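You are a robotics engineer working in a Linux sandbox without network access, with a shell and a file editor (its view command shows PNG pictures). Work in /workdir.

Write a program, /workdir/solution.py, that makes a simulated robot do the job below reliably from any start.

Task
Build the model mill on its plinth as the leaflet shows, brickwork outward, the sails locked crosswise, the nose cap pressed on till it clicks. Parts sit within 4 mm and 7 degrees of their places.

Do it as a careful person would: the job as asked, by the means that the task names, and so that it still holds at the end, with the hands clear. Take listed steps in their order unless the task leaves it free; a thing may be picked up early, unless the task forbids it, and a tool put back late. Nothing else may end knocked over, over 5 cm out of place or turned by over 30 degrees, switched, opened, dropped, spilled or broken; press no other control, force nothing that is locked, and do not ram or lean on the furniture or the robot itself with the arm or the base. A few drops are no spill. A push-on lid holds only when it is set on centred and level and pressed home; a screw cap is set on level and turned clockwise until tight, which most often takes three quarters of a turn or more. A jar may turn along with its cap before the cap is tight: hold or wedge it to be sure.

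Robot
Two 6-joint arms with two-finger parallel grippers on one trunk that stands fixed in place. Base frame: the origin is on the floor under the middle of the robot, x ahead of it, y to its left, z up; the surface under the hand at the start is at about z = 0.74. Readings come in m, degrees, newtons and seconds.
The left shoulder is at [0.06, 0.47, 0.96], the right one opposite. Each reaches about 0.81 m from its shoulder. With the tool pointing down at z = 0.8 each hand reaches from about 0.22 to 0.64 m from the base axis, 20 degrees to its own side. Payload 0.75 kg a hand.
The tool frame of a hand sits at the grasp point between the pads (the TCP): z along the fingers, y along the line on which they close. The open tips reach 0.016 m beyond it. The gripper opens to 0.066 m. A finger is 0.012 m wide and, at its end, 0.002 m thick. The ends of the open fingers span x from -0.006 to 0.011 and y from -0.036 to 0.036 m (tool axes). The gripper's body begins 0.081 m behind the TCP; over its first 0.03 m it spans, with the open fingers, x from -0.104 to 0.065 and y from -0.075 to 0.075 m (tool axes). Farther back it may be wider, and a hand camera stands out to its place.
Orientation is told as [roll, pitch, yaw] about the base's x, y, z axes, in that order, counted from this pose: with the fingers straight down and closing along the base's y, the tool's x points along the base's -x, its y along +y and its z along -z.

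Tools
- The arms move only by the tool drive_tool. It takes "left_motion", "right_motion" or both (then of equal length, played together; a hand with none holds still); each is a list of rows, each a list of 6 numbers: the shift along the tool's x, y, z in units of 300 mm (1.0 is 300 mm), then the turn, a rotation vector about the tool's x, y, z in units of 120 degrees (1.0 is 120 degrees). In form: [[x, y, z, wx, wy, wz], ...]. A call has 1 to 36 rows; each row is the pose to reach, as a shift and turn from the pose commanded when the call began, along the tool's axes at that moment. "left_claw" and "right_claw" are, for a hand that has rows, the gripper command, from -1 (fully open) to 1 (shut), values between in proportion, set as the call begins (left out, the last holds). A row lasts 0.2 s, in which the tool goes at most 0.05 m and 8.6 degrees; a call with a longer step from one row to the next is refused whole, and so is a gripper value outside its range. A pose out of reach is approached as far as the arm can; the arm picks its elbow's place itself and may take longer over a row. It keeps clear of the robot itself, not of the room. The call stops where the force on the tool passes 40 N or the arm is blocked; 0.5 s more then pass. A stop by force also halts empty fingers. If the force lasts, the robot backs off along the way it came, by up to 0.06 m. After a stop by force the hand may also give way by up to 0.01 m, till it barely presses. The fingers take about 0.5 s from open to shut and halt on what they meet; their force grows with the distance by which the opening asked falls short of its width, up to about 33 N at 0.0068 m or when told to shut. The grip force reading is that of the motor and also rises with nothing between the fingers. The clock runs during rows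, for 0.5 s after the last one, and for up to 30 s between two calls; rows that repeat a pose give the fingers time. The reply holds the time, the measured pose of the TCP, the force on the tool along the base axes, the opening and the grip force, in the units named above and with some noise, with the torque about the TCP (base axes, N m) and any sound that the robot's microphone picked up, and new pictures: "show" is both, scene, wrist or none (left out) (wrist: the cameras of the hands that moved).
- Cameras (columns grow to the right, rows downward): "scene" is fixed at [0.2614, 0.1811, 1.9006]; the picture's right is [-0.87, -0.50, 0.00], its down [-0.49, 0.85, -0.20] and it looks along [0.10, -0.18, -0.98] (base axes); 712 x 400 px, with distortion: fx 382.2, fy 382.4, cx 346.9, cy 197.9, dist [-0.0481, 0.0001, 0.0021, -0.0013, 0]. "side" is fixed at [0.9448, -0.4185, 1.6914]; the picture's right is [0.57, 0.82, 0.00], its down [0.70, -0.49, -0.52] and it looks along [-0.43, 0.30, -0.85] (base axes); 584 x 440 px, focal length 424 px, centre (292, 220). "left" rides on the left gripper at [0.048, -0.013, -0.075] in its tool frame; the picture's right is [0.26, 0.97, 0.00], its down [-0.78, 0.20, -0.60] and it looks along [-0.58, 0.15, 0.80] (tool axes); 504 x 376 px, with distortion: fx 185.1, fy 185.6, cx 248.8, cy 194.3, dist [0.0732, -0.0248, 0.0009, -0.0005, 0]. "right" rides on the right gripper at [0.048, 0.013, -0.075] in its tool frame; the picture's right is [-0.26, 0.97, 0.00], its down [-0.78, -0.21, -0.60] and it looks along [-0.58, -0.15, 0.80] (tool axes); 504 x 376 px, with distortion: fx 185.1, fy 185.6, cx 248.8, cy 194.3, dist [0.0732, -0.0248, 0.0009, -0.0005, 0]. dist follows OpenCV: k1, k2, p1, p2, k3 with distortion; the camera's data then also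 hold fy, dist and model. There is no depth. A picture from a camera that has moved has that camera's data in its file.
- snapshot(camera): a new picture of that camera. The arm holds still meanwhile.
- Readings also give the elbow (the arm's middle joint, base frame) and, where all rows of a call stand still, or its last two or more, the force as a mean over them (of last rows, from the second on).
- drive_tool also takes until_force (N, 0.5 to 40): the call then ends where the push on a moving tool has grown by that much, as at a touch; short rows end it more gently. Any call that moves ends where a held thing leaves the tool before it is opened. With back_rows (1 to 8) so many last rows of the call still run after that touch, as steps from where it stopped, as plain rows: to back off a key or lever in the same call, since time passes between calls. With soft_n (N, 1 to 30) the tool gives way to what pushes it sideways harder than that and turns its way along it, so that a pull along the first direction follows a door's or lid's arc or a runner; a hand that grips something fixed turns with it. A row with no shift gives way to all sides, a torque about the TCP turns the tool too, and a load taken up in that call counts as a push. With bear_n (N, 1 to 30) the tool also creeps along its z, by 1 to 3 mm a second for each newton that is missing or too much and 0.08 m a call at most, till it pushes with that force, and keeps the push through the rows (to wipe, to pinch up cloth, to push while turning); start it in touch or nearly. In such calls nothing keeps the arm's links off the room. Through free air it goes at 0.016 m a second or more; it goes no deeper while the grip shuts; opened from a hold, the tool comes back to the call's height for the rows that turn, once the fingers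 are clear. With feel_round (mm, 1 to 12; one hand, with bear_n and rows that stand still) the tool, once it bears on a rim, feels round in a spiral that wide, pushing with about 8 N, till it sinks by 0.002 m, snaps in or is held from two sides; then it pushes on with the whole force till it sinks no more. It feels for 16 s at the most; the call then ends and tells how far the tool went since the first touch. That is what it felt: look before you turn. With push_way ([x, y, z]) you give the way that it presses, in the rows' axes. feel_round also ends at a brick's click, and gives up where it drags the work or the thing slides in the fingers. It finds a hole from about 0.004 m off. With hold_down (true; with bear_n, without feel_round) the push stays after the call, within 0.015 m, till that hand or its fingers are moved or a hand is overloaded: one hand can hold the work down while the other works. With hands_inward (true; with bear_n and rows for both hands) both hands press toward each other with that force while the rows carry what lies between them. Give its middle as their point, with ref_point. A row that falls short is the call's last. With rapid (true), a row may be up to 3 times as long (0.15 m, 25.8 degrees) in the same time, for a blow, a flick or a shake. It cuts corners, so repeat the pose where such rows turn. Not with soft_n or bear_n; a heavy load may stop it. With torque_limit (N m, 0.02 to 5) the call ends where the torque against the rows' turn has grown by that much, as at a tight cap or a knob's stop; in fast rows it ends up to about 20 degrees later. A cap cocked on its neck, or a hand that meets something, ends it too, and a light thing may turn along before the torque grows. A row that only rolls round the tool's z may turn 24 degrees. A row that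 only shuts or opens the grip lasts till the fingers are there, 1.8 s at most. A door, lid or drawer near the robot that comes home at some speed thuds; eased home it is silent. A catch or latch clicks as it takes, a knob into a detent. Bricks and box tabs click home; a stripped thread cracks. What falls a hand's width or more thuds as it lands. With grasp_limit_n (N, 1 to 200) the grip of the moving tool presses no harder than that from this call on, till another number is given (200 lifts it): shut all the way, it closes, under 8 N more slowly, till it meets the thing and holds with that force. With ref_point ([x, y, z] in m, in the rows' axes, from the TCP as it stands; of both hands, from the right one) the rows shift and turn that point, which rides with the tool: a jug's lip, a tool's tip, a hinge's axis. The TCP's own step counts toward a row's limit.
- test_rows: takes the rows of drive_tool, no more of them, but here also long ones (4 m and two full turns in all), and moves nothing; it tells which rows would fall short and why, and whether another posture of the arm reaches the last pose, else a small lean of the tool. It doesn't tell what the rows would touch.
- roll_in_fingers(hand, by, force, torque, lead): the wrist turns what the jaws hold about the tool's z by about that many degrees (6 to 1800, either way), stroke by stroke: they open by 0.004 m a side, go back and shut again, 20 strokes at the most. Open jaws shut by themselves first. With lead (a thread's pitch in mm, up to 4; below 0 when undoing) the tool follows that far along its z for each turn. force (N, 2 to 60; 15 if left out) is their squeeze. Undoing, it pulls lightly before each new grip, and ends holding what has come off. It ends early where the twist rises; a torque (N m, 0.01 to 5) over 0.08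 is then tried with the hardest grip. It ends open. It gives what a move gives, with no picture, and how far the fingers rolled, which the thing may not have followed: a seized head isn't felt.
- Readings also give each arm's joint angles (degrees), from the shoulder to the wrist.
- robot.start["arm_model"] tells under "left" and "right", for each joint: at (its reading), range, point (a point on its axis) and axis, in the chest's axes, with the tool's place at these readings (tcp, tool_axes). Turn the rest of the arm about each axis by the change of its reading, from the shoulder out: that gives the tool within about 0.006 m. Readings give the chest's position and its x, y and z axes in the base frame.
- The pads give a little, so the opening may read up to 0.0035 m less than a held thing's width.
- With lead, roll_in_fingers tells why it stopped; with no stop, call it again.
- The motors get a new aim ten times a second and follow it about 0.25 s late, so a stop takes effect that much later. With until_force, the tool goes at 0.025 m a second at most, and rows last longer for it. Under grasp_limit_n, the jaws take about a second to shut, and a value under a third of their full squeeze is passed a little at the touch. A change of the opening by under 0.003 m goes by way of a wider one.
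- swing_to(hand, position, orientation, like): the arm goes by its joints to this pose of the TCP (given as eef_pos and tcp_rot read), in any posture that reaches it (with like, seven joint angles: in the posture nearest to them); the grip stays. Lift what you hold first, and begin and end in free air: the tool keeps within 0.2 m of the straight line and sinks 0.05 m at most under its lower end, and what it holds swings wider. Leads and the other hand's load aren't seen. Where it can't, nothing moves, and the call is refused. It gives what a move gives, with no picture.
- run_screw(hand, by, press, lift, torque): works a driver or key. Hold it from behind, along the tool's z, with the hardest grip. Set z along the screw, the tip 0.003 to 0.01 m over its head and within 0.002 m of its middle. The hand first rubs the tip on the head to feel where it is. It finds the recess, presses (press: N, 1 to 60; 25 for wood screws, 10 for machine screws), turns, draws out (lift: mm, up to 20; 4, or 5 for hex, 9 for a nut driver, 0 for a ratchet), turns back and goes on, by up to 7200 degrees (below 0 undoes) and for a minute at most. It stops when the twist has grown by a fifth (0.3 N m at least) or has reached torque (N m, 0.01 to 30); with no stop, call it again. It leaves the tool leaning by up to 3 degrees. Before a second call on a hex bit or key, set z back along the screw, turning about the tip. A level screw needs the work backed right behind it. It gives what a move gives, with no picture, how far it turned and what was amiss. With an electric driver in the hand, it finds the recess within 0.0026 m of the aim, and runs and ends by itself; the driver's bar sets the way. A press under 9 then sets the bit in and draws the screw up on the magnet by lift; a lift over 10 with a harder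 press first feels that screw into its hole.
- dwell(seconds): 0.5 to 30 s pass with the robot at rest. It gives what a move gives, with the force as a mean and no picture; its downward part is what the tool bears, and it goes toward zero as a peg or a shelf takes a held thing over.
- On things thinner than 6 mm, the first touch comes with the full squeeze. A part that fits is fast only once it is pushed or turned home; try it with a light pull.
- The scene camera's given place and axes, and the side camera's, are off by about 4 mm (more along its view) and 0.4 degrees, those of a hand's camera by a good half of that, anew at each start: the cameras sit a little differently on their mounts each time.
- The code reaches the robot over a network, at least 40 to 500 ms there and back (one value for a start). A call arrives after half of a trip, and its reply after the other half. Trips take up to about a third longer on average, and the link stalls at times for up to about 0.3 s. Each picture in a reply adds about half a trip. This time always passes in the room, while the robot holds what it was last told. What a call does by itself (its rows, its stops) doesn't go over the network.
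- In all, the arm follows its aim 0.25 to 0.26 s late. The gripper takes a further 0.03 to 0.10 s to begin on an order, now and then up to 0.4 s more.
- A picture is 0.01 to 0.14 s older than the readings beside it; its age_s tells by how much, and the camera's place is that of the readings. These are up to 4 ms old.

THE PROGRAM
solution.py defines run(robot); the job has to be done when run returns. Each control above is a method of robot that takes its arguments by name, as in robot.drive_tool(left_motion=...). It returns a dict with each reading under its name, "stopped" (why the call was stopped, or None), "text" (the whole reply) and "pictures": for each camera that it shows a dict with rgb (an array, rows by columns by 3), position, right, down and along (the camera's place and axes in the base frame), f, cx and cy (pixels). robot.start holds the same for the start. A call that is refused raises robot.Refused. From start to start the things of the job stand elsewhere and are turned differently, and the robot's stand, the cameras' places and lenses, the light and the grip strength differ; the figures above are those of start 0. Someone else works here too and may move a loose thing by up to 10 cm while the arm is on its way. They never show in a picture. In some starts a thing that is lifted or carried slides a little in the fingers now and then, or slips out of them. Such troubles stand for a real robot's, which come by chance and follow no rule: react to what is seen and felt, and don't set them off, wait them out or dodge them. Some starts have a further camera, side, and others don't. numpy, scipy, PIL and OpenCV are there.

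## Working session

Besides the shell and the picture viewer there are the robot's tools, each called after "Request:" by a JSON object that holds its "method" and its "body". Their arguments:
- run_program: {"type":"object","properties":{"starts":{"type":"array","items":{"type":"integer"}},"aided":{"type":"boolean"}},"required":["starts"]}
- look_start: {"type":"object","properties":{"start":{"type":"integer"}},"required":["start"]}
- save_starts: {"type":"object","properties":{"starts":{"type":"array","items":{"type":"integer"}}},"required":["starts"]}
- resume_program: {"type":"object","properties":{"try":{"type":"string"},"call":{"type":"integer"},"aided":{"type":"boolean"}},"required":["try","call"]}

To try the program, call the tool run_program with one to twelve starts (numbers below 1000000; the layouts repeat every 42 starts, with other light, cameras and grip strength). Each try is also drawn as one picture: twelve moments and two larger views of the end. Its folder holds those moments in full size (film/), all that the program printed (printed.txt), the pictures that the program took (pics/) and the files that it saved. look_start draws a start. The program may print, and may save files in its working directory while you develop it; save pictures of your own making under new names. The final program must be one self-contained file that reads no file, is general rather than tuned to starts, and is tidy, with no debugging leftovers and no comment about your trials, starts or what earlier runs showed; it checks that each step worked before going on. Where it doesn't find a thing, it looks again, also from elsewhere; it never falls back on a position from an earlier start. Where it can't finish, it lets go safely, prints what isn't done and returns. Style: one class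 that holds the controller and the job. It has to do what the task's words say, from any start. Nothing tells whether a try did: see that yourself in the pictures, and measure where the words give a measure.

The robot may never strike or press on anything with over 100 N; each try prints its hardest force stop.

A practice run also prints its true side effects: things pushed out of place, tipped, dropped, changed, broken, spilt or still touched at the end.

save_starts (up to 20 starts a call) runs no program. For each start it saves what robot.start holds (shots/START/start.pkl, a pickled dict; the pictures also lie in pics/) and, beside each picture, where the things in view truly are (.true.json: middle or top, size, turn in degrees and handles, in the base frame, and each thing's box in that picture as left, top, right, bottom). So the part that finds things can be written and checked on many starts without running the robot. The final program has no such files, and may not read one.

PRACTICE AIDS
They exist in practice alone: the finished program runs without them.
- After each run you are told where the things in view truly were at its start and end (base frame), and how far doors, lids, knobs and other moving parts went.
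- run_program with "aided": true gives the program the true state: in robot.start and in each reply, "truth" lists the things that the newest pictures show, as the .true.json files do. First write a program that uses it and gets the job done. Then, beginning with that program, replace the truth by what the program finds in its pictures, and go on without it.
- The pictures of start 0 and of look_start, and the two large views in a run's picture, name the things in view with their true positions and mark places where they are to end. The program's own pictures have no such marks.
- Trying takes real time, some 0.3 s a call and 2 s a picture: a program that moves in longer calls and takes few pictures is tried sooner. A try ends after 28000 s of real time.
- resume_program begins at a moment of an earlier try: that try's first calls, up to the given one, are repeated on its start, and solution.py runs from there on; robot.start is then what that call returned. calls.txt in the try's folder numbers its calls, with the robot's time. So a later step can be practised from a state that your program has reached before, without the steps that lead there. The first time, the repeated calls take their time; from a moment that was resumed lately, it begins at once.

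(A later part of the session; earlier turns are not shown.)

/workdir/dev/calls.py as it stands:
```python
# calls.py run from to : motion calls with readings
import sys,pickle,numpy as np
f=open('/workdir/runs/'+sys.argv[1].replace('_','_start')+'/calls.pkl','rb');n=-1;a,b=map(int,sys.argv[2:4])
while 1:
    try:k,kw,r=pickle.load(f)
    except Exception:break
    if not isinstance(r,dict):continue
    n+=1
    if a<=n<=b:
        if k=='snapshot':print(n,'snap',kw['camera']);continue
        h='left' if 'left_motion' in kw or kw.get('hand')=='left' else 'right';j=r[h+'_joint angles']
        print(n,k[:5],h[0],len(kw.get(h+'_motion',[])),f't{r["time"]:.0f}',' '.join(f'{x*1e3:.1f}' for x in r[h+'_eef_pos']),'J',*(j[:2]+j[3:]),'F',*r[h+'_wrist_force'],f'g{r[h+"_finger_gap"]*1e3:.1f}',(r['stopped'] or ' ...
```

```bash
cd /workdir; cat src/g_search.py; cat mk.py ed.py; cat dev/devcls.py dev/exp_tab.py; cat dev/lg.sh
```

```text
    # ------------------------------------------------------------ finding things

    def find_mat(self):
        """Finds the green plinth and the mat that it stands on; the mat's pose then anchors the estimate."""
        spots = level_grid((0.2, 0.85), (-0.45, 0.45), 5 * MM) + Z * (TABLE_HEIGHT + MAT_THICKNESS)
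        for camera in (self.cameras + [arm.camera for arm in self.arms]) * 2:
            view = self.snapshot(camera)
            green = look_up(view, tint_of(view, ("green",)), project(view, carry(inverse(view.pose), spots + PLINTH_ON_MAT[:3, 3])))
            guess = pose(spots.reshape(-1, 3)[np.argmax(cv2.blur(np.float32(green), (30, 30)))]) @ PLINTH_ON_MAT
            fit = align(self.plinth.model, [self.sight(view, guess, self.plinth)], np.diag(spread(np.array([6, 6, 1]), np.array([0.1, 0.1, 2])) ** 2), self.random)
            if fit.score > DOUBTFUL:
                guess = guess @ fit.move @ inverse(PLINTH_ON_MAT)
                fit = align(self.mat.model, [self.sight(view, guess, self.mat)], np.diag(spread(np.array([3, 3, 1]), np.array([0.1, 0.1, 1])) ** 2), self.random)
                self.put(self.mat, guess @ fit.move, spread(0, 0))
                self.put(self.plinth, self.mat.value @ PLINTH_ON_MAT, spread(np.array([0.6, 0.6, 0.3]), np.array([0.1, 0.1, 0.4])))
                self.room = [(shape(SURROUNDINGS, pitch=500), self.mat.value), (shape(ROBOT_STAND, pitch=500), np.eye(4))]
                self.track(view, self.mat, needed=DOUBTFUL)
                return
        raise Trouble("the plinth was not found")

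    def guesses(self, view, thing, frames, shifts, tolerance):
        """For each pose, its best shift and how well the picture bears that out; the best come first."""
        back, blockers, tint, found = inverse(view.pose), self.sight(view, frames[0], thing)[2], tint_of(view, thing.model.colours), []
        for frame in frames:
            edges = visible_edges(view, thing.model, back @ frame, blockers, 110)
            pixels = project(view, np.float32(carry(back @ frame, edges.points) + (shifts @ back[:3, :3].T)[:, None]))
            scores = edge_support(view, edges, pixels, tolerance, tint) @ edges.weight / (edges.weight.sum() + 4)
            found.append((scores.max(), shifted(frame, shifts[scores.argmax()])))
        return sorted(found, key=lambda guess: -guess[0])

    def find_leaflet(self, views):
        """Places the leaflet's easel, which the arms have to keep clear of; unseen, it is taken to be close by."""
        frames = [self.mat.value @ place(240, 0, -11, yaw) for yaw in range(-18, 19, 3)]
        shifts = level_grid((-0.07, 0.09), (-0.18, 0.18), 7 * MM).reshape(-1, 3)
        best = DOUBTFUL, self.mat.value @ place(190, 0, -11)
        for _, guess in [guess for view in views for guess in self.guesses(view, self.leaflet, frames, shifts, 3)[:2]]:
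            fit = align(self.leaflet.model, [self.sight(view, guess, self.leaflet) for view in views], np.diag(spread(4, 1) ** 2), self.random)
            best = max(best, (fit.score, guess @ fit.move), key=lambda choice: choice[0])
        self.put(self.leaflet, best[1], spread(0, 0))

    def ground(self, points, but, ceiling=np.inf):
        """The height of the table, or of what is on it, at the places of the points."""
        heights = np.full(len(points), self.mat.value[2, 3] - MAT_THICKNESS)
        for thing in self.things():
            if thing not in (but, self.leaflet) and not thing.holder:
                near = np.linalg.norm((points - self.middle(thing))[:, :2], axis=1) < thing.model.radius
                if near.any():
                    heights[near] = np.maximum(heights[near], top_of(thing.model, thing.value, points[near], ceiling))
        return heights

    def relief(self, thing, spot, reach):
        """A quick stand-in for `ground` around a spot at which the thing is."""
        pitch, half = 2 * MM, thing.model.radius + reach
        grid = spot + level_grid((-half, half), (-half, half), pitch)
        heights = self.ground(grid.reshape(-1, 3), thing, spot[2] + 30 * MM).reshape(grid.shape[:2])
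        return lambda points: heights[tuple(np.clip(np.int32((points - grid[0, 0])[:, :2] / pitch + 0.5), 0, len(grid) - 1).T)]

    def ways_to_lie(self, thing, spot, reach):
        """Poses that the thing may have within reach of a spot."""
        model = thing.model
        count = max(24 // sum(like[2, 2] > 0 for like in model.likenesses), 1)
        around = spot + level_grid(*[span(2 * model.radius + reach)] * 2, 4 * MM).reshape(-1, 3)
        ground = self.relief(thing, spot, reach)
        heights = ground(around[np.linalg.norm(around - spot, axis=1) < model.radius + reach / 2])
        uneven, frames = np.ptp(heights) > 2 * MM, []
        for rest in model.rests:
            for turn in spins(24)[:count if abs(rest[2, 2]) > 0.99 else 24, :3, :3] @ rest:
                frame = pose(spot - turn @ model.centre, turn)
                kept = [shifted(frame, Z * (np.median(heights) - carry(frame, model.corners)[:, 2].min()))]
                for shift in np.array([0 * X, X, -X, Y, -Y]) * 0.6 * reach if uneven else ():
                    new = come_to_rest(model, shifted(frame, shift), ground)
                    if all(np.abs(carry(new - old, model.corners)[:, 2]).max() > 5 * MM for old in kept):
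                        kept.append(new)
                frames += kept
        return frames, uneven

    def unexplained(self, view, thing):
        """The pixels that show none of the other known things."""
        free = np.ones(view.rgb.shape[:2], np.uint8)
        bare = 1 if thing.model.colours[0] == "white" else 2  # the mat's label counts as bare mat unless the thing is white too
        for other, frame in view.fingers + self.blockers(view, thing):
            for solid in other.solids[bare if other is self.mat.model else 0:]:
                corners = carry(frame, solid)
                if corners[:, 2].min() > 0:
                    cv2.fillConvexPoly(free, cv2.convexHull(np.int32(project(view, corners))), 0)
        return cv2.erode(free, np.ones((3, 3), np.uint8), iterations=2 if view.camera.holder else 1)

    def likely_spots(self, thing, views, count):
        """Places on the table where the pictures show the thing's colour among edges, and no known thing."""
        model, pitch = thing.model, 5 * MM
        spots = carry(self.mat.value, level_grid(*TABLE_AREA, pitch))
        heights = self.ground(spots.reshape(-1, 3), thing).reshape(spots.shape[:2])
        spots[..., 2] = cv2.medianBlur(np.float32(heights), 5) + (model.high - model.low).min() / 2
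        total, weights = 0, 0.05
        for view in views:
            points = carry(inverse(view.pose), spots)
            pixels, scale = project(view, points), view.focal[0] / np.linalg.norm(points, axis=2)
            seen = in_sight(Record(**{**vars(view), "fingers": []}), points.reshape(-1, 3), []).reshape(scale.shape)
            steep = np.maximum(unit(view.pose[:3, 3] - spots)[..., 2], 0) ** 2
            free = self.unexplained(view, thing)
            weight = seen * look_up(view, free, pixels) * np.minimum(scale * MM, 1) * steep
            distances = np.array([cv2.distanceTransform(layer | 1 - free, cv2.DIST_L2, 3) for layer in edge_distances(view)])
            busy = np.mean(look_up(view, distances, pixels, slice(None)) < 0.8 * scale * min(model.radius, 30 * MM) + 1, 0)
            total = total + weight * busy ** 3 * look_up(view, tint_of(view, model.colours[:1]), pixels) / 255
            weights = weights + weight
        likelihood = cv2.GaussianBlur(np.float32(total / weights), (0, 0), 0.3 * model.radius / pitch, borderType=cv2.BORDER_CONSTANT)
        room = self.clearance(np.insert(spots.reshape(-1, 1, 3), 3, 0, 2), [thing, self.mat], furniture=False)
        likelihood[room.reshape(scale.shape) < 0.5 * min(model.radius, 24 * MM)] *= 0.5
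        likelihood[(np.abs(carry(inverse(self.leaflet.value), spots) - 0.2 * X) < 0.21).all(2)] = 0
        for spot in thing.false_spots:
            likelihood[np.linalg.norm(spots - spot, axis=2) < 25 * MM] *= 0.2
        self.likelihood = likelihood.copy()  # DEV
        for _ in range(count):
            best = np.unravel_index(likelihood.argmax(), likelihood.shape)
            if likelihood[best] > 0.02:
                yield spots[best]
            likelihood[np.linalg.norm(spots - spots[best], axis=2) < max(model.radius, 30 * MM)] = 0

    def judge(self, thing, guess, deviations, views):
        """Refines a guess in the pictures that show it best; gives its score and pose."""
        model = thing.model
        sights = [self.sight(view, guess, thing) for view in self.best_views(thing, carry(guess, model.centre), views)]
        factor = adjoint(pose(model.centre, guess[:3, :3].T)) * deviations
        fit = align(model, sights, factor @ factor.T, self.random)
        frame = guess @ fit.move
        paint = paint_match(model, [self.sight(view, frame, thing) for view in views if model.patches])
        for other in self.things():
            if other is not thing:
                inside = depth_outside(model.planes, carry(inverse(frame) @ self.where(other), other.model.skin)) < -3.5 * MM
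                if inside.sum() > 2 or np.linalg.norm(carry(frame, model.centre) - self.middle(other)) < 9 * MM:
                    return 0, frame
        return fit.score * (0.3 + 0.7 * paint) * fit.length / (fit.length + 10), frame

    def best_views(self, thing, centre, views):
        def worth(view):
            points = carry(inverse(view.pose), centre + box(1, 1, (0, 0.5)) * thing.model.radius)
            return np.mean(in_sight(view, points, self.sight(view, pose(centre), thing)[2])) ** 2 * view.focal[0] / np.linalg.norm(points[0])

        worths = np.array([worth(view) for view in views])
        return [views[k] for k in np.argsort(-worths)[:3] if worths[k] > 0.3 * worths.max()]

    def identify(self, thing, spot, views):
        """The best of the ways in which the thing may lie at about that spot: its score and pose."""
        model, best = thing.model, (0, None)
        reach = max(0.4 * model.radius, 13 * MM)
        frames, uneven = self.ways_to_lie(thing, spot, reach)
        deviations = spread(3, np.array([5, 5, 6])) if uneven else spread(np.array([3, 3, 1.5]), np.array([2.5, 2.5, 6]))
        masks = {view: self.unexplained(view, thing) for view in self.best_views(thing, spot, views)}
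        for view in list(masks)[:1]:
            tolerance = max(2.5, 0.14 * model.radius * view.focal[0] / np.linalg.norm(spot - view.pose[:3, 3]))
            guesses = self.guesses(view, thing, frames, level_grid((-reach, reach), (-reach, reach), reach / 5).reshape(-1, 3), tolerance)
            tried = []
            for score, guess in guesses:
                if score > max(0.2, 0.7 * guesses[0][0]) and len(tried) < 8:
                    if all(np.trace(np.swapaxes(old @ model.likenesses, 1, 2)[:, :3, :3] @ guess[:3, :3], 0, 1, 2).max() < 2.86 for old in tried):
                        tried.append(guess)
                        score, frame = self.judge(thing, guess, deviations, views)
                        new = max(look_up(seen, mask, project(seen, carry(inverse(seen.pose) @ frame, model.skin))).mean()
                                  for seen, mask in masks.items())
                        best = max(best, (score * min(new / 0.6, 1), frame), key=lambda choice: choice[0])
        return best

    def find(self, thing, views, needed, anywhere):
        """Looks for a part in the pictures: in its holders, then all over the table."""
        choices = [self.judge(thing, self.mat.value @ holder, spread(1.5, 1.5), views) for holder in thing.holders]
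        choices = [(score + 0.1, frame) for score, frame in choices if score > DOUBTFUL] + [(0, None)]
        for spot in self.likely_spots(thing, views, 5) if anywhere and max(score for score, _ in choices) < SURE + 0.1 else ():
            choices.append(self.identify(thing, spot, views))
            if choices[-1][0] > SURE + 0.2:
                break
        score, frame = max(choices, key=lambda choice: choice[0])
        thing.score = score  # DEV
        if score > needed:
            self.put(thing, frame, spread(2, min(0.1 / thing.model.radius, 5)))

    def find_missing(self, views):
        """Looks for the large parts first; they then help to place the pictures in which the rest is sought."""
        for thing in sorted(self.parts, key=lambda thing: (len(thing.holders) < 4, -thing.model.radius)):
            if not thing.known and thing.model.radius > 30 * MM:
                self.find(thing, views, SURE + 0.1, anywhere=len(thing.holders) < 4)
        self.study_again(views)
        for thing in sorted(self.parts, key=lambda thing: -thing.model.radius):
            if not thing.known:
                self.find(thing, views, SURE - 0.1, anywhere=True)

    def look_over(self, spots, distance):
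        """Pictures of places on the table from above, each by the hand on that side."""
        views = []
        for spot in spots:
            arm = self.arms[int(spot[1] < self.mat.value[1, 3] / 2)]
            if np.linalg.norm((self.other(arm).tool[:3, 3] - spot)[:2]) < 0.25:
                self.go_home(self.other(arm))
            if self.face(arm, spot, [distance, distance + 0.04], lambda ways: 5 * (1 - ways[:, 2])):
                views.append(self.look(arm.camera))
        return views

    def survey(self):
        for arm in self.arms:
            self.regain_aim(arm)
            self.calibrate_camera(arm)
            self.go_home(arm)
        self.find_mat()
        self.find_leaflet([self.look(camera) for camera in self.cameras])
        views = [self.look(camera) for camera in self.cameras]
        for arm in self.arms:
            for way in ((0, 0.3, 1), (-1, -0.3, 0.7), (0.2, 1, 0.6), (-0.6, 0.6, 1)):
                way = unit(np.multiply(way, (1, arm.side, 1)))
                if self.face(arm, self.plinth.value[:3, 3], [0.11, 0.14], lambda ways: 6 * (1 - ways @ way)):
                    self.look(arm.camera)
            views += self.look_over(carry(self.mat.value, np.array([(x, y * arm.side, 0) for x, y in SURVEY]) * MM), 0.17)
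            self.go_home(arm)
            self.calibrate_camera(arm)
        self.views = views  # DEV
        self.find_missing(views)

    def search(self, thing):
        """Looks for a lost part: at likely spots, then all over the table, from where it last was outward."""
        for arm in self.arms:
            self.go_home(arm)
            if not arm.load:
                self.set_gap(arm, WIDEST)
        last = np.r_[self.middle(thing)[:2], self.mat.value[2, 3]]
        views = [self.look(camera) for camera in self.cameras]
        everywhere = carry(self.mat.value, np.array([(x, y * side, 0) for x, y in SURVEY for side in (1, -1)]) * MM)
        for spots in [*self.likely_spots(thing, views, 3), last], everywhere:
            for spot in sorted(spots, key=lambda spot: np.linalg.norm(spot - last)):
                views += self.look_over([spot], 0.15)
                self.find(thing, views[-2:], SURE + 0.1, anywhere=True)
                if thing.known:
                    return
        self.find(thing, views, SURE - 0.1, anywhere=True)
        if not thing.known:
            raise Trouble(f"the {thing.name} was not found")
import sys,glob
def source(final=False):
    P=[open(f).read().strip('\n') for f in sorted(glob.glob('/workdir/src/*.py'))]
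    s=''.join(('\n\n' if p.startswith(' ') else '\n\n\n')*(i>0)+p for i,p in enumerate(P))+'\n'
    return ''.join(l for l in s.splitlines(True) if not(final and '# DEV' in l))
if __name__=='__main__':
    a=sys.argv[1:]
    s=source(not a)+''.join(open(f'/workdir/dev/{n}.py').read() for n in (['harness']+a if a else []))
    open('/workdir/solution.py','w').write(s);compile(s,'s','exec');print(len(s.splitlines()),'lines')
import glob
def sub(a,b,f=None):
    F=[g for g in ([f] if f else sorted(glob.glob('/workdir/src/*.py'))) if a in open(g).read()]
    assert len(F)==1,(F,a)
    s=open(F[0]).read();assert s.count(a)==1,(s.count(a),a);open(F[0],'w').write(s.replace(a,b))
def method(name,new):
    import re
    for g in glob.glob('/workdir/src/*.py'):
        s=open(g).read();m=re.search(r'^( *)(@staticmethod\n *)?def '+name+r'\(.*\n(\1 .*\n|\n(?=\n*\1 ))*',s,re.M)
        if m:open(g,'w').write(s[:m.start()]+new.strip('\n')+'\n'+s[m.end():] if new.strip() else s[:m.start()]+s[m.end():].lstrip('\n'));return
    raise KeyError(name)
def short(t): return ''.join(w[:4] for w in t.name.replace('window ','').split())
def vec(v): return '['+' '.join(f'{x:.1f}' for x in v)+']'
class Dev(MillBuilder):
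    def say(s,*a): log(f'[{s.robot.n} t{s.robot.t:.0f} c{time.process_time():.0f}]',*a)
    def study(s,v,*f,**k):
        v=super().study(v,*f,**k);s.say('  look',v.camera.name[0],' '.join(f'{short(t)}:{x:.2f}'.replace('0.','.') for t,x in v.scores.items() if t in f or x<SURE or t is s.mat))
        if not os.environ.get('OFFLINE') and (f or not hasattr(v,'saved')):
            v.saved=1;os.makedirs('ov',exist_ok=True);cv2.imwrite(f'ov/{v.n:04d}.jpg',overlay(s,v,2,set(v.scores)|set(f)))
        return v
    def snapshot(s,c):
        v=super().snapshot(c);v.n=s.robot.n;return v
    def note(s,r): s.last=r;super().note(r)
    def report(s,w,k):
        if w=='pushed':s.pushed=mmdeg(twist_between(k.seat,s.where(k.thing)))[:3];return
        a=k.thing.holder;o=[w,vec(mmdeg(s.misfit(k.step,k.thing)))]
        if w=='saw':o+=['read',vec(s.pushed)]
        if w!='lined':o+=['base',vec(mmdeg(twist_between(s.base0,s.built[k.step.base].value)))]
        if w[:2]=='sq':
            b=s.other(a);o=[w,vec(mmdeg(twist_between(k.seat,s.where(k.thing)))),'brace',vec((b.tool-s.braced)[:3,3]*1e3),'F',vec(s.last[a.name+'_wrist_force']),vec(s.last[b.name+'_wrist_force'])]
        s.say(' ',*o)
    def brace(s,a): super().brace(a);s.braced=a.tool;s.say(' braced gap',f'{a.gap*1e3:.1f}',vec(a.joints/DEG))
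    def fit(s,step,t):
        s.base0=s.built[step.base].value;save_state(s,f'state{s.robot.n:04d}.pkl');s.say(' fit',step.name,t.holder.name,vec(s.postures(t.holder,s.seat(step)@inverse(t.value))/DEG));super().fit(step,t);s.say('DONE',step.name)
    def inspect(s,t):
        try:super().inspect(t)
        finally:
            if hasattr(s,'inspected'):s.say(' inspect',t.name,f'{s.inspected[0]:.2f}',vec(mmdeg(twist_between(s.inspected[2],t.value))),'at',s.spot(t));del s.inspected
    def spot(s,t): return vec(carry(inverse(s.mat.value),s.middle(t))*1e3)+' up '+vec(s.where(t)[2,:3])
    def take(s,arm,t,g):
        s.say(' take',arm.name,t.name,f'cost {s.plan_cost[0]:.1f} w {g[1]*1e3:.0f} slant {g[2]/DEG:.0f} at',vec(carry(g[0],PINCH)*1e3),'dir',vec(g[0][:3,2]))
        try:super().take(arm,t,g)
        finally:s.say(' took gap',f'{getattr(s,"gripped",0)*1e3:.1f} {arm.gap*1e3:.1f}',vec(mmdeg(twist_between(g[0]@pose(PINCH),inverse(t.value)@pose(PINCH)))) if t.holder is arm else '')
    def add(s,step):
        s.say('STEP',step.name);save_state(s,f'state{s.robot.n:04d}.pkl');return super().add(step)
    def change_grasp(s,t,f,tk): s.say(' change','pass' if tk else 'lay',vec(carry(inverse(s.mat.value),f[:3,3])*1e3),'up',vec(f[2,:3]));super().change_grasp(t,f,tk)
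    def recover(s,t): s.say('TROUBLE',t,'/'.join(f.name for f in traceback.extract_tb(t.__traceback__)[3:]));super().recover(t)
    def search(s,t):
        s.say(' search',t.name);save_state(s,f'state{s.robot.n:04d}.pkl');super().search(t);s.say(' found',f'{t.score:.2f}',s.spot(t))
    def survey(s):
        super().survey();s.say('SURVEY',' '.join(f'{short(t)}:{t.score:.2f}'+'?'*(not t.known) for t in s.parts if t.score<.7))
def guarded(b,f):
    try:f()
    except Exception:log(traceback.format_exc());print('EXC',traceback.format_exc()[-300:])
    b.say('END',len(b.built)-1,list(b.built)[-1],resource.getrusage(0).ru_maxrss//1024)
class Tab(Dev):
    count=0
    def trial(s,w,g,k):
        to=np.sign(carry(inverse(w.seat),w.arm.shoulder))*[1,1,0];R=w.seat[:3,:3];lean=s.leaning(g,to);d=3.5*MM
        def go(sh,F,lean):
            sh=np.array(sh)*MM;sh[0,2]=2.5*MM
            s.follow(w.arm,s.postures(w.arm,np.array([s.seating(w,g.height-d,pose(x)@lean) for x in sh])),np.array(F)@R.T)
        def circ(n):return rotation(np.outer(np.arange(n)+s.random.uniform(0,6),Z))[:,:,0]
        if k=='A':
            s.line_up(w,g,np.eye(4));u=np.linspace(0,1,24)[:,None];c=circ(24);go(c*(.8+1.4*u),c*.8*u,np.eye(4))
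        if k=='B':
            s.line_up(w,g,pose(-to*MM)@lean);s.rub(w,g,d,to,1)
        if k=='C':
            s.line_up(w,g,pose(-to*1.3*MM)@lean);u=np.r_[0,0,0,.2,.4,.6,.8,1,1,.6,.3,0][:,None];go(to*np.r_[-1.3,-1.3,-1.3,-.8,-.2,.4,1,1.5,1.5,1,.5,.3][:,None],to*u*1.3,lean)
        if k=='D':
            s.line_up(w,g,np.eye(4));r=s.send(w.arm,[w.arm.commanded]*2,bear_n=2,feel_round=5,push_way=(-R[:,2]@w.arm.tool[:3,:3]).tolist());s.say('   felt',' '.join(l for l in r['text'].split('\n') if 'touch' in l or 'felt' in l)[:200])
        if k=='E':
            s.line_up(w,g,pose(-to*MM)@lean);u=np.linspace(0,1,18)[:,None];c=circ(18);go(c*2+to*(2*u-1),c*.3+to*.6*np.sin(u*np.pi*.9),lean)
        if k=='F':
            lean=s.leaning(g,to*X);s.line_up(w,g,pose(-to*X*1.5*MM)@lean);u=np.linspace(0,1,18)[:,None];c=Y*np.sin(np.arange(18)*.75)[:,None];go(c*2+to*X*(3*u-1.5),c*(.4+.8*u)+to*X*.6*np.sin(u*np.pi*.9),lean)
        s.report('pushed',w);a=s.sunk(w,g);b=a
        if a>.8*MM:s.rub(w,g,5.5*MM,0*to,.4);s.report('pushed',w);b=s.sunk(w,g)
        s.say('TRIAL',k,w.step.name.split()[-1],f'{a*1e3:.1f} {b*1e3:.1f}');return b>3.5*MM
    def pass_gate(s,w,g):
        if g.level:
            for i in range(6 if 'rail' in w.step.name else 3):
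                s.count+=1;ok=s.trial(w,g,'ABCEF'[s.count%5])
            if ok:return
        super().pass_gate(w,g)
def run(robot):
    import glob
    n=int(os.getcwd().split('start')[-1]);top=n in(1,5,8,4,6,0)
    b=(Dev if top else Tab)(Rec(robot));b.count=n
    if top:b.steps[5].seat=place(z=54.8);S=[b.steps[5]]+b.steps[10:]
    else:S=b.steps[:10]
    def go():
        old=sorted(glob.glob(f'/workdir/runs/019_start{n}/state*'))
        if old:
            H=[a.home for a in b.arms];load_state(b,old[0]);b.note(b.robot.start)
            for t in b.parts+[b.mat,b.plinth,b.leaflet,b.jaws]:t.base=None;t.freedom=1
            for a,h in zip(b.arms,H):a.home=h;b.regain_aim(a);b.go_home(a)
        else:b.survey()
        if not top:
            for t in b.parts:t.moves_left=0
        for st in S:
            if b.robot.t>1100 or st.base not in b.built:break
            if not b.attempt(lambda:b.robot.t>1250 or b.add(st),3):break
    guarded(b,go)
# lg.sh run from to [regex-to-drop]
d=/workdir/runs/${1/_/_start}; awk -v a=${2:-0} -v b=${3:-99999} '{if(match($0,/^\[[0-9]+/))n=substr($0,2,RLENGTH-1)+0; if(n>=a&&n<=b)print}' $d/log.txt | grep -Ev "${4:-NOTHING}" | sed -E 's/^\[([0-9]+) t[0-9]+ c[0-9]+\] +/\1 /; s/ mat:\.[5-9][0-9]//; s/-0\.0/0/g; s/\.0\b//g; s/([ [-])0\./\1./g' | cut -c1-170
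```

```bash
cd /workdir; for n in 1 8 4 5; do echo == $n; grep -E "STEP|TROUBLE|DONE" runs/020_start$n/log.txt | cut -c1-130 | grep -v DONE | tr '\n' ';' | sed 's/ c[0-9]*\]/]/g'; echo; done
```

```text
== 1
[4 t10] STEP deck;[39 t82] STEP wide storey;[107 t243] STEP medium storey;[159 t351] STEP narrow storey;[201 t436] STEP head;[241 t518] STEP fantail;[275 t586] STEP roof;[318 t672] STEP ring;[418 t890] TROUBLE the ring does not sit in its place add/fit/fit;[418 t890] STEP ring;[498 t1030] STEP dark sail;
== 8
[5 t9] STEP deck;[40 t61] STEP wide storey;[76 t118] STEP medium storey;[118 t185] STEP narrow storey;[164 t260] STEP head;[202 t317] STEP fantail;[232 t362] STEP roof;[273 t435] STEP ring;[325 t510] TROUBLE the ring does not sit in its place add/fit/fit;[325 t510] STEP ring;[380 t585] STEP dark sail;[436 t669] STEP light sail;[512 t776] TROUBLE the light sail does not sit in its place add/fit/fit;[512 t776] STEP light sail;[516 t784] TROUBLE the right arm has no free way add/fetch/pick_up/take/take/make_room/go_home/travel;[516 t784] STEP light sail;[623 t914] TROUBLE the light sail does not go in add/fit/fit/pass_gate;
== 4
[5 t9] STEP deck;[70 t111] STEP wide storey;[103 t159] STEP medium storey;[144 t222] STEP narrow storey;[183 t279] STEP head;[276 t432] STEP fantail;[337 t540] STEP roof;[375 t599] STEP ring;[389 t642] TROUBLE the left arm was stopped: stopped in row 7 (left hand): the force on the tool passed its limit at 60 N (the;[391 t646] STEP ring;[456 t741] TROUBLE the ring does not sit in its place add/fit/fit;[456 t741] STEP ring;[511 t822] STEP dark sail;[586 t908] STEP light sail;[662 t1001] STEP nose cap;
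== 5
[5 t10] STEP deck;[42 t79] STEP wide storey;[76 t146] STEP medium storey;[135 t253] STEP narrow storey;[172 t328] STEP head;[226 t422] STEP fantail;[264 t494] STEP roof;[308 t576] STEP ring;[359 t666] STEP dark sail;[402 t754] STEP light sail;[540 t968] TROUBLE the light sail does not sit in its place add/fit/fit;[540 t968] STEP light sail;[671 t1155] TROUBLE the light sail does not go in add/fit/fit/pass_gate;[672 t1159] STEP light sail;[749 t1254] TROUBLE the light sail does not go in add/fit/fit/pass_gate;
```

```bash
cd /workdir; bash dev/lg.sh 020_8 273 380 'look [lrs] *$' | cut -c1-150
```

```text
273 look l head:.79 roof:.92
273 left [.3 .5 -.2 -.1 -.2 0] base [-.2 .7 0 .2 -.2 0]
273 DONE roof
273 STEP ring
275 look l
278 look l
278 look l ring:.90
278 look l ring:.85
278 inspect ring .78 [-1 -.2 -.7 -1 1.6 -.2] at [-68.4 126.8 5.7] up [0 0 1]
278 take left ring cost 2.5 w 16 slant 0 at [0 0 5.5] dir [0 0 -1]
281 look l ring:.89
283 look l ring:.89
285 look l ring:.89
288 look l ring:.77
288 took gap 14.1 14.1 [-.9 -.3 1.3 1.3 .1 -.4]
288 fit ring left [-73.2 43.2 83.8 95.8 76.6 -35.6]
292 look r plin:.20 head:.87 ring:.77
293 look l head:.79 ring:.58
295 look l head:.88 ring:.55
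296 look r plin:.18 head:.85 ring:.69
297 lined [.4 .3 58.1 0 0 0]
299 look l head:.87 ring:.61
300 look r plin:.18 head:.84 ring:.67
300 saw [-.8 -.3 53.6 -2.2 0 0] read [.1 -1.6 52.1] base [.9 -.2 0 -.1 .1 1.4]
302 look l head:.88 ring:.62
303 look r plin:.19 head:.85 ring:.70
303 saw [-.2 .7 50.6 -1.4 .3 0] read [0 -.7 49.1] base [.8 -.3 0 0 -.3 1.2]
305 look r plin:.18 head:.83 ring:.71
305 home [1 6.1 39.6 .1 2.9 0] base [.7 -.4 0 0 .1 1.4]
307 look r plin:.19 head:.85 ring:.69
307 home [1.6 5.2 35 -3 .1 0] base [5.1 -5.3 1.7 3.1 -.3 2.9]
309 look r plin:.23 head:.79 ring:.71
309 home [1.9 3.1 34 -3.2 1.3 0] base [6.3 -6.7 2.5 3.8 -1.1 2.8]
312 look r plin:.22 head:.84 ring:.73
312 home [2.4 2.5 33.9 -2 2.1 0] base [4.1 -3.7 1.5 1.4 -1.6 2.8]
315 look r plin:.24 head:.84 ring:.69
315 home [2.4 .9 33.3 -1.6 2.5 0] base [2.5 -2.9 1 .7 -1.7 1.8]
318 look r plin:.26 head:.85 ring:.70
318 home [2.8 -.5 32.2 -.7 2.3 0] base [2 -2.1 .6 .2 -1.9 1.3]
324 look l head:.86 ring:.74
325 look r plin:.23 head:.84 ring:.85
325 left [-.2 .1 32.3 -.9 -1.9 0] base [1.2 -1.5 .1 0 -.1 -.8]
325 TROUBLE the ring does not sit in its place add/fit/fit
325 STEP ring
327 look l
330 look l
330 look l ring:.82
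330 look l ring:.83
330 inspect ring .74 [-.9 -.6 .1 -2.7 6.6 -1.7] at [-55.3 .4 203.6] up [1 0 .1]
330 take left ring cost 2.2 w 16 slant 0 at [0 0 5.5] dir [0 0 -1]
334 look l ring:.70
336 look l ring:.68
338 look l ring:.67
341 look l ring:.56
341 took gap 13.8 13.8 [1.6 -.2 -2.6 -.4 -1.6 -.2]
341 fit ring left [-73.3 42.4 85.5 95.7 76.8 98.6]
345 look r plin:.19 head:.84 ring:.86
346 look l head:.68 ring:.82
348 look l head:.75 ring:.75
349 look r plin:.22 head:.85 ring:.81
350 lined [.5 -.1 57.8 -.2 .1 0]
352 look l medistor:.44 head:.85 ring:.80
353 look r plin:.18 head:.87 ring:.83
353 saw [-1 -.5 54.1 -.5 1 0] read [.3 -1.6 51.9] base [.7 -.4 -.1 -.2 .2 1.1]
355 look l medistor:.47 head:.78 ring:.82
356 look r plin:.14 head:.83 ring:.81
356 saw [-1.1 -.5 53.9 -1.1 .5 0] read [.1 -1.7 51.7] base [1.1 -.4 -.1 -.3 -.1 1.2]
358 look l head:.79 ring:.78
359 look r plin:.14 head:.85 ring:.84
361 lined [-.4 -.5 58.1 0 0 0]
363 look l head:.84 ring:.79
364 look r plin:.22 head:.84 ring:.82
364 saw [.3 -.1 51.8 .1 .1 0] read [1.5 -.1 50.4] base [.9 -.5 -.1 -.3 .1 1]
366 look l head:.80 ring:.80
367 look r plin:.19 head:.86 ring:.85
367 saw [-.3 -.1 49.7 -.4 .2 0] read [1.1 -.3 48.5] base [1 -.5 -.1 -.1 .2 1]
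369 look r plin:.25 head:.84 ring:.77
369 home [.1 0 37.1 -.1 .7 0] base [.9 -.6 -.1 -.4 -.2 1.1]
371 look r plin:.14 head:.83 ring:.92
371 home [.3 0 23.6 -2 -.8 0] base [1 -.6 0 -.2 -.3 1.7]
373 look r plin:.16 head:.84 ring:.81
373 home [.1 .2 9.5 -1.6 .2 0] base [1.1 -.6 .2 -.3 -1.2 1.8]
375 look r plin:.15 head:.85 ring:.79
375 home [0 0 .8 -.9 .6 0] base [2 -1.2 .2 -.2 -.4 2.3]
379 look l head:.84 ring:.77
380 look r plin:.19 head:.84 ring:.87
380 left [-.4 -.5 .8 -2.7 -.7 0] base [1.1 -.8 -.1 -.1 0 2.4]
380 DONE ring
380 STEP dark sail
```

```bash
cd /workdir; bash dev/lg.sh 020_4 375 460 'look [lrs] *$' | cut -c1-150; echo; bash dev/lg.sh 020_1 395 425 'look [lrs] *$' | cut -c1-150
```

```text
375 look r head:.76 roof:.95
375 left [-.1 0 .1 1.1 .2 .7] base [-.7 -.4 .1 -1.2 -.5 -.9]
375 DONE roof
375 STEP ring
377 look l
379 look l
379 look l ring:.93
379 look l ring:.81
379 inspect ring .83 [-.1 -.7 .1 -1.2 .3 .3] at [-178.6 176.7 -6.1] up [0 0 1]
379 take left ring cost 10.1 w 16 slant 0 at [-1 0 7.2] dir [.5 0 -.9]
383 look l mat:.42
388 look l
389 took gap 44.8 29.1 
389 TROUBLE the left arm was stopped: stopped in row 7 (left hand): the force on the tool passed its limit at 60 N (the readings are from after the st
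391 STEP ring
394 look l plin:.45
397 look l
397 look l plin:.45 ring:.90
397 look l ring:.75
397 inspect ring .80 [.3 -.6 -.3 -1.4 -1.6 -16.6] at [-178.1 176.4 -5.8] up [0 0 1]
397 take left ring cost 8 w 16 slant 0 at [0 0 7.5] dir [0 0 -1]
401 look l ring:.92
403 look l ring:.88
405 look l mat:.48 ring:.79
408 look l ring:.65
408 took gap 14.7 14.7 [.9 -.2 -.7 1.5 -4.6 -1]
408 fit ring left [-66 33.9 101.2 99.5 73.3 65.9]
413 look r head:.79 ring:.85
414 look l head:.70 ring:.82
417 look l head:.73 ring:.76
418 look r head:.79 ring:.75
421 lined [-.1 -.5 58.4 0 -.2 0]
423 look l head:.75 ring:.78
424 look r head:.78 ring:.82
424 saw [-.7 -.1 51.8 -.8 .7 0] read [.8 -1.2 50.6] base [.3 .5 -.2 .9 .4 1.3]
426 look l head:.74 ring:.80
427 look r head:.81 ring:.82
427 saw [-1.1 0 50.3 -1.7 1.1 0] read [-.5 -1.8 49.3] base [.7 .4 .2 .9 -.6 1.6]
429 look r head:.82 ring:.80
429 home [-.2 .4 37.9 -1 1.6 0] base [1.2 .2 .3 1.1 -.8 1]
431 look r head:.84 ring:.81
431 home [.6 -1.7 26.4 -.8 .9 0] base [1.7 .5 -.2 1.7 -.2 .7]
433 look r head:.82 ring:.82
433 home [.2 -.9 23.2 -2.3 .2 0] base [8.6 -.7 .7 2.2 -.3 1.8]
435 look r head:.87 ring:.82
435 home [.2 -.2 21 -2.3 -.8 0] base [9.3 -1.4 1.1 2.6 .1 1.6]
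440 look r head:.82 ring:.87
440 home [.1 -.5 20.8 .8 1.1 0] base [6 -.5 .3 2.2 -.8 -.7]
446 look r head:.81 ring:.86
446 home [.9 -1.7 23.8 -.3 1 0] base [6.2 -.5 .1 2.4 -.9 0]
449 look r head:.81 ring:.84
449 home [.9 -1.2 27.9 1.1 .1 0] base [5.8 -.5 0 2.5 -.2 -1.2]
455 look l deck:.46 head:.80 ring:.83
456 look r head:.76 ring:.82
456 left [-.2 0 34.1 1.3 -3.1 0] base [5 -.9 .1 1.8 .3 -1.1]
456 TROUBLE the ring does not sit in its place add/fit/fit
456 STEP ring
458 look l
460 look l lighsail:.32 backrail:.49
460 look l ring:.83
460 look l lighsail:.32 backrail:.49 ring:.77
460 inspect ring .75 [-.4 -.3 .6 -.2 -.8 -1.3] at [-52.9 -2.9 203.3] up [1 0 -.1]
460 take right ring cost 2.5 w 16 slant 0 at [0 0 5.5] dir [0 0 -1]

396 look r head:.74 ring:.77
396 home [2.4 -7.3 35.1 -1.5 -1.9 0] base [6.9 2 .1 -.4 .4 -.6]
401 look r head:.70 ring:.75
401 home [1.7 -3.8 35.7 -.1 -1.4 0] base [3.9 -.9 -.4 2.8 .8 -1.4]
407 look r head:.80 ring:.81
407 home [.1 -1 36.1 -.6 -.1 0] base [2.4 -.5 .1 2.3 .1 .1]
412 look r head:.83 ring:.81
412 home [.4 -1.7 36.1 -.3 -.3 0] base [1.5 .2 -.2 2.1 .1 .3]
417 look l head:.75 ring:.84
418 look r head:.76 ring:.79
418 left [-.2 0 37.8 .4 -.7 0] base [.4 -.7 -.3 .6 -.3 -1.1]
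418 TROUBLE the ring does not sit in its place add/fit/fit
418 STEP ring
420 look r
422 look r
422 look r ring:.84
422 look r ring:.75
422 inspect ring .74 [-.3 .4 -.2 2.8 1.6 -1.4] at [-58.9 -3.9 203.7] up [1 0 0]
422 take left ring cost 2.2 w 16 slant 0 at [0 0 5.5] dir [0 0 -1]
```

```bash
cd /workdir; cat dev/show.py; python3 dev/calls.py 020_8 301 310; python3 dev/show.py 020_8 303o 305o 307o 318o
```

```text
# show.py run n[:x,y,w,h,scale][o] ...   raw pictures (o: overlay) of call numbers
import sys,pickle,cv2,numpy as np,glob
d=glob.glob('/workdir/runs/'+sys.argv[1].replace('_','_start'))[0];f=open(d+'/calls.pkl','rb');L=[]
while 1:
    try:c=pickle.load(f)
    except Exception:break
    if isinstance(c[2],dict):L.append(c)
n0=L[0][1].get('n',0)
I=[]
for a in sys.argv[2:]:
    o=a.endswith('o');a=a.rstrip('o');n,*c=a.split(':');n=int(n)
    im=cv2.imread(f'{d}/ov/{n:04d}.jpg') if o else (255*(cv2.imdecode(list(L[n-n0][2]['pictures'].values())[0]['rgb'],1)[...,::-1]/255)**.8).astype(np.uint8);k=2 if o else 1
    x,y,w,h,s=map(float,c[0].split(',')) if c else (0,0,im.shape[1]/k,im.shape[0]/k,1)
    im=cv2.resize(im[int(y*k):int((y+h)*k),int(x*k):int((x+w)*k)],None,fx=s/k,fy=s/k,interpolation=cv2.INTER_CUBIC if s>k else cv2.INTER_AREA);cv2.putText(im,str(n),(3,14),0,.5,(0,255,255),1);I.append(im)
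h=max(i.shape[0] for i in I);w=max(i.shape[1] for i in I);cols=min(len(I),max(1,1520//w));O=np.zeros((h*-(-len(I)//cols),w*cols,3),np.uint8)
for k,i in enumerate(I):O[k//cols*h:k//cols*h+i.shape[0],k%cols*w:k%cols*w+i.shape[1]]=i
cv2.imwrite('/workdir/tmp/a.png',O)
301 drive l 4 t485 353.7 11.5 945.2 J 78.4 40.1 90.5 -95.5 78.9 39.5 F 0.8 0.9 -0.8 g14.1 
302 snap left
303 snap right
304 drive l 7 t488 365.9 10.7 945.7 J 76.9 40.6 89.2 -96.0 77.8 39.1 F 0.1 -1.7 -0.5 g14.1 
305 snap right
306 drive l 7 t491 375.1 2.9 946.9 J 76.0 42.3 87.8 -99.8 77.7 40.2 F -1.8 1.9 1.3 g14.1 
307 snap right
308 drive l 6 t493 376.7 1.6 946.7 J 75.7 42.3 88.0 -100.6 77.2 40.6 F -3.1 1.6 1.1 g14.1 
309 snap right
310 drive l 3 t495 370.6 9.0 943.8 J 76.3 41.8 89.8 -100.1 78.5 41.9 F 1.6 -2.6 0.2 g14.1 
```

View /workdir/tmp/a.png

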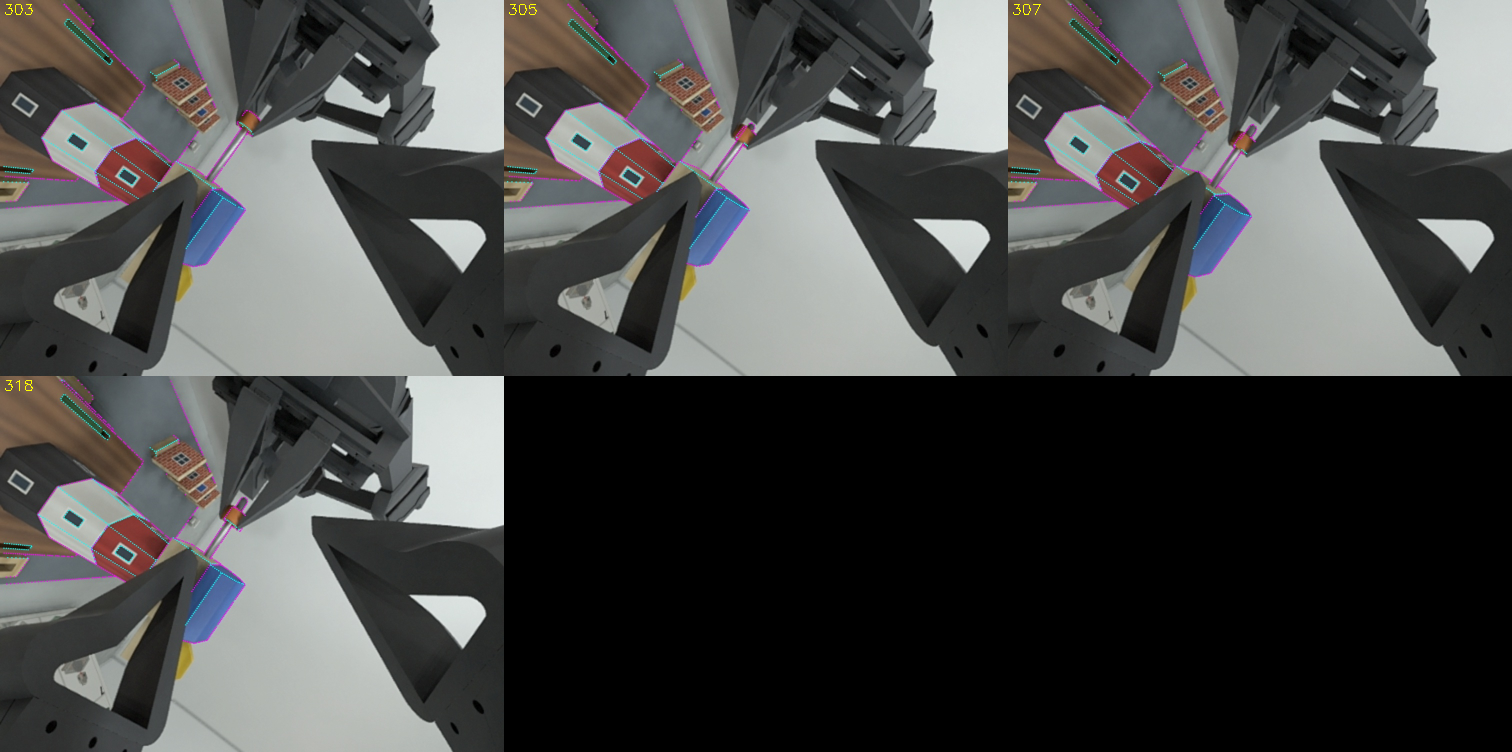

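```bash
cd /workdir; bash dev/lg.sh 020_8 395 516 'look' | cut -c1-150; echo; bash dev/lg.sh 020_5 375 545 'look' | cut -c1-150
```

```text
398 took gap 15.4 15.4 [-1.8 -.4 -.4 0 -.3 -.3]
398 fit dark sail right [70.5 23.3 104.6 -98.5 43.1 -8.8]
412 lined [-.5 .6 46.2 -.1 0 0]
415 saw [-3.1 1.7 44.2 1.2 -.2 0] read [-1.8 1.8 41.6] base [1.1 .5 0 0 .6 -.7]
419 lined [.6 -.3 46.4 -.2 -.1 0]
422 saw [.1 0 42.4 2.1 2.1 0] read [-1.8 2.2 41.2] base [0 .8 -.2 -.1 .2 -3]
425 saw [1.1 -.4 39.2 1.8 1.5 0] read [-.1 1 38.3] base [-.1 .9 -.1 -.1 .2 -2.6]
427 home [.9 -2.3 26.7 .8 1.9 0] base [-.3 1 -.1 -.1 .2 -2.7]
429 home [1.2 -1.5 13.3 2.4 .9 0] base [0 .9 0 0 1 -2.8]
431 home [.1 -1.8 1.6 2 1.3 0] base [.8 1 0 -.1 .7 -2.8]
436 left [-1.1 -.5 1.6 4.2 -3.8 0] base [-.1 1.5 -.2 -.1 .2 -2.9]
436 DONE dark sail
436 STEP light sail
441 inspect light sail .79 [.3 -.4 -.3 -.3 .4 -.1] at [211.6 -328 -.2] up [0 0 1]
441 take right light sail cost 6.1 w 16 slant 0 at [-16 0 0] dir [.3 0 -1]
455 took gap 15.1 15.1 [.1 -.2 -.4 -.2 .5 .1]
455 fit light sail right [77.6 47.2 64.4 -79.2 85.5 64.7]
468 lined [.4 .3 29.3 -.1 -.1 -.1]
471 saw [2.5 1.4 27 -.4 -.2 -.3] read [1.4 .9 25.5] base [1.1 -.1 0 .4 .4 .3]
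478 lined [2.5 -1.1 29.6 -.1 0 -.3]
481 saw [0 .7 23.7 .1 0 .4] read [-1.3 1.2 23.1] base [.4 -.1 -.2 .5 -.1 .6]
484 saw [.6 -.1 21.1 .6 -.4 0] read [-.3 1 20.7] base [.1 -.3 -.2 .7 -.1 .1]
489 lined [-.3 .1 13.4 0 0 -.2]
492 saw [.1 0 7.6 .4 -.6 -2.4] read [-.5 1.1 7.5] base [.1 0 -.2 .7 0 0]
494 home [-1.2 .9 5.9 -.7 -1.8 -.1] base [3.2 1.4 .6 -.1 1.7 .1]
498 home [-.3 .6 6.1 -.7 -1.9 1] base [3.1 1.5 .3 .2 1.4 .4]
502 home [-.2 .6 6.1 -.5 -1.1 1.2] base [2 .8 .1 .8 1 .5]
505 home [-.3 .2 6.2 -.6 -.6 .9] base [1.7 1.2 0 .6 .7 .8]
512 left [-.2 .7 7.1 2.9 3.6 1.3] base [.4 .5 -.3 .7 -.2 1.5]
512 TROUBLE the light sail does not sit in its place add/fit/fit
512 STEP light sail
516 inspect light sail .78 [.1 0 -.2 .4 -.3 -.3] at [-56.7 1.2 203.5] up [.7 -.7 .1]
516 take left light sail cost 2.9 w 16 slant 0 at [16 0 0] dir [-.5 0 -.9]
516 took gap 15.1 66.3 
516 TROUBLE the right arm has no free way add/fetch/pick_up/take/take/make_room/go_home/travel
516 STEP light sail

375 took gap 15.3 15.3 [.9 0 -.3 -1.2 0 .5]
375 fit dark sail right [73.7 30.9 99.9 -105 60 -.3]
388 lined [-.1 .3 47.8 .1 .1 0]
391 saw [.5 .1 38 1 .7 0] read [-1 .2 39.8] base [.3 1.2 0 .4 .1 -.9]
393 home [.8 -1.4 23.9 1.4 .6 0] base [.6 1.4 0 .7 .7 -1.3]
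395 home [.8 -2.5 9.7 2.2 1.5 0] base [0 1.8 -.1 .6 .3 -2.4]
397 home [.9 -2.2 1.6 3.3 1.7 0] base [1.8 1.8 .1 .9 1.2 -3.2]
402 left [-.7 -.7 1.9 4.1 -3.5 0] base [.7 1.7 -.1 .7 .1 -2.7]
402 DONE dark sail
402 STEP light sail
402 take right light sail cost 1.9 w 16 slant 0 at [16 0 0] dir [-.5 0 -.9]
421 took gap 14.8 14.8 [1.5 -.2 2.8 -.2 -.1 .1]
421 fit light sail right [76.4 51.2 51.9 -71.4 92.1 -120.7]
434 lined [-.2 -.3 29.5 0 -.1 .2]
437 saw [1.8 4.7 27.6 -2 -1.2 .8] read [1.9 2.7 26.4] base [2.1 -.3 .4 0 1.1 -.8]
444 lined [-.2 0 30.7 .2 0 .1]
447 saw [.7 4.7 27.4 0 -2 .1] read [2 2.1 26.1] base [2.8 -.4 .6 -.4 1.6 -1.2]
452 lined [-.4 .6 29.7 0 0 0]
455 saw [.9 4.1 27.4 -.6 -2.3 0] read [3 .6 25.3] base [3.2 -.6 .8 -.4 2.1 -1]
462 lined [1.2 .8 29.6 .1 -.1 0]
465 saw [1.3 4.4 27.4 -.6 -1.9 -.2] read [2.1 1 25.2] base [3.3 -.6 .6 -.3 1.8 -1]
471 lined [-.2 0 30 .2 -.1 0]
474 saw [.8 3.9 27.5 -.6 -2.1 -.1] read [2 .7 25.7] base [3.1 -.6 .6 -.3 1.9 -1]
481 lined [.9 -.6 30.2 0 0 0]
484 saw [1.3 4.7 27.6 -1.2 -.8 .6] read [1.1 1.1 26.3] base [2.9 -.9 .5 -.1 1.5 -.8]
491 lined [-1.4 2 29.9 0 -.1 .2]
494 saw [.2 5.1 27.4 -.4 -2.4 -.1] read [1.5 1.6 25.5] base [3.5 -.6 .6 -.3 2 -1.3]
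501 lined [-1.5 -.2 29.4 -.1 0 .1]
504 saw [-.3 .7 20.4 .9 -.9 .3] read [-1.4 .1 22.6] base [-.3 -.7 -.1 -.4 -.1 -1.6]
508 lined [-2.2 .4 15.2 0 -1.6 0]
511 saw [.2 .7 7.2 3.1 -2.6 .7] read [1.4 .6 8.7] base [.4 -.3 0 -.4 .4 -2.7]
513 home [-1.5 -1 7.4 -.2 -3.2 4.3] base [5.2 1.5 .9 -1.1 2.3 -2.5]
519 home [-2.7 -1.5 2.2 1.5 -1.8 2.5] base [.9 .8 -.1 -.6 .2 -2.7]
521 home [-1.8 -.8 2.2 1.1 -2.2 .9] base [2 1 .1 -.6 .7 -2.8]
527 home [-2.2 -2.4 2.7 1 -2.6 .3] base [1.8 1.1 .2 -.2 1.1 -2.8]
533 home [-2.1 -1.3 2.6 2 -2.7 -1.3] base [1 1.2 0 -.4 .6 -3.6]
540 left [-1.7 -.6 4.6 2 3 .1] base [.3 .5 -.2 0 -.3 -2.5]
540 TROUBLE the light sail does not sit in its place add/fit/fit
540 STEP light sail
544 inspect light sail .81 [.6 .2 .3 1.8 -.1 -.2] at [-56.3 2.2 203.7] up [.7 -.7 .1]
544 take right light sail cost 3.7 w 16 slant 0 at [16 0 0] dir [-.5 0 -.9]
```

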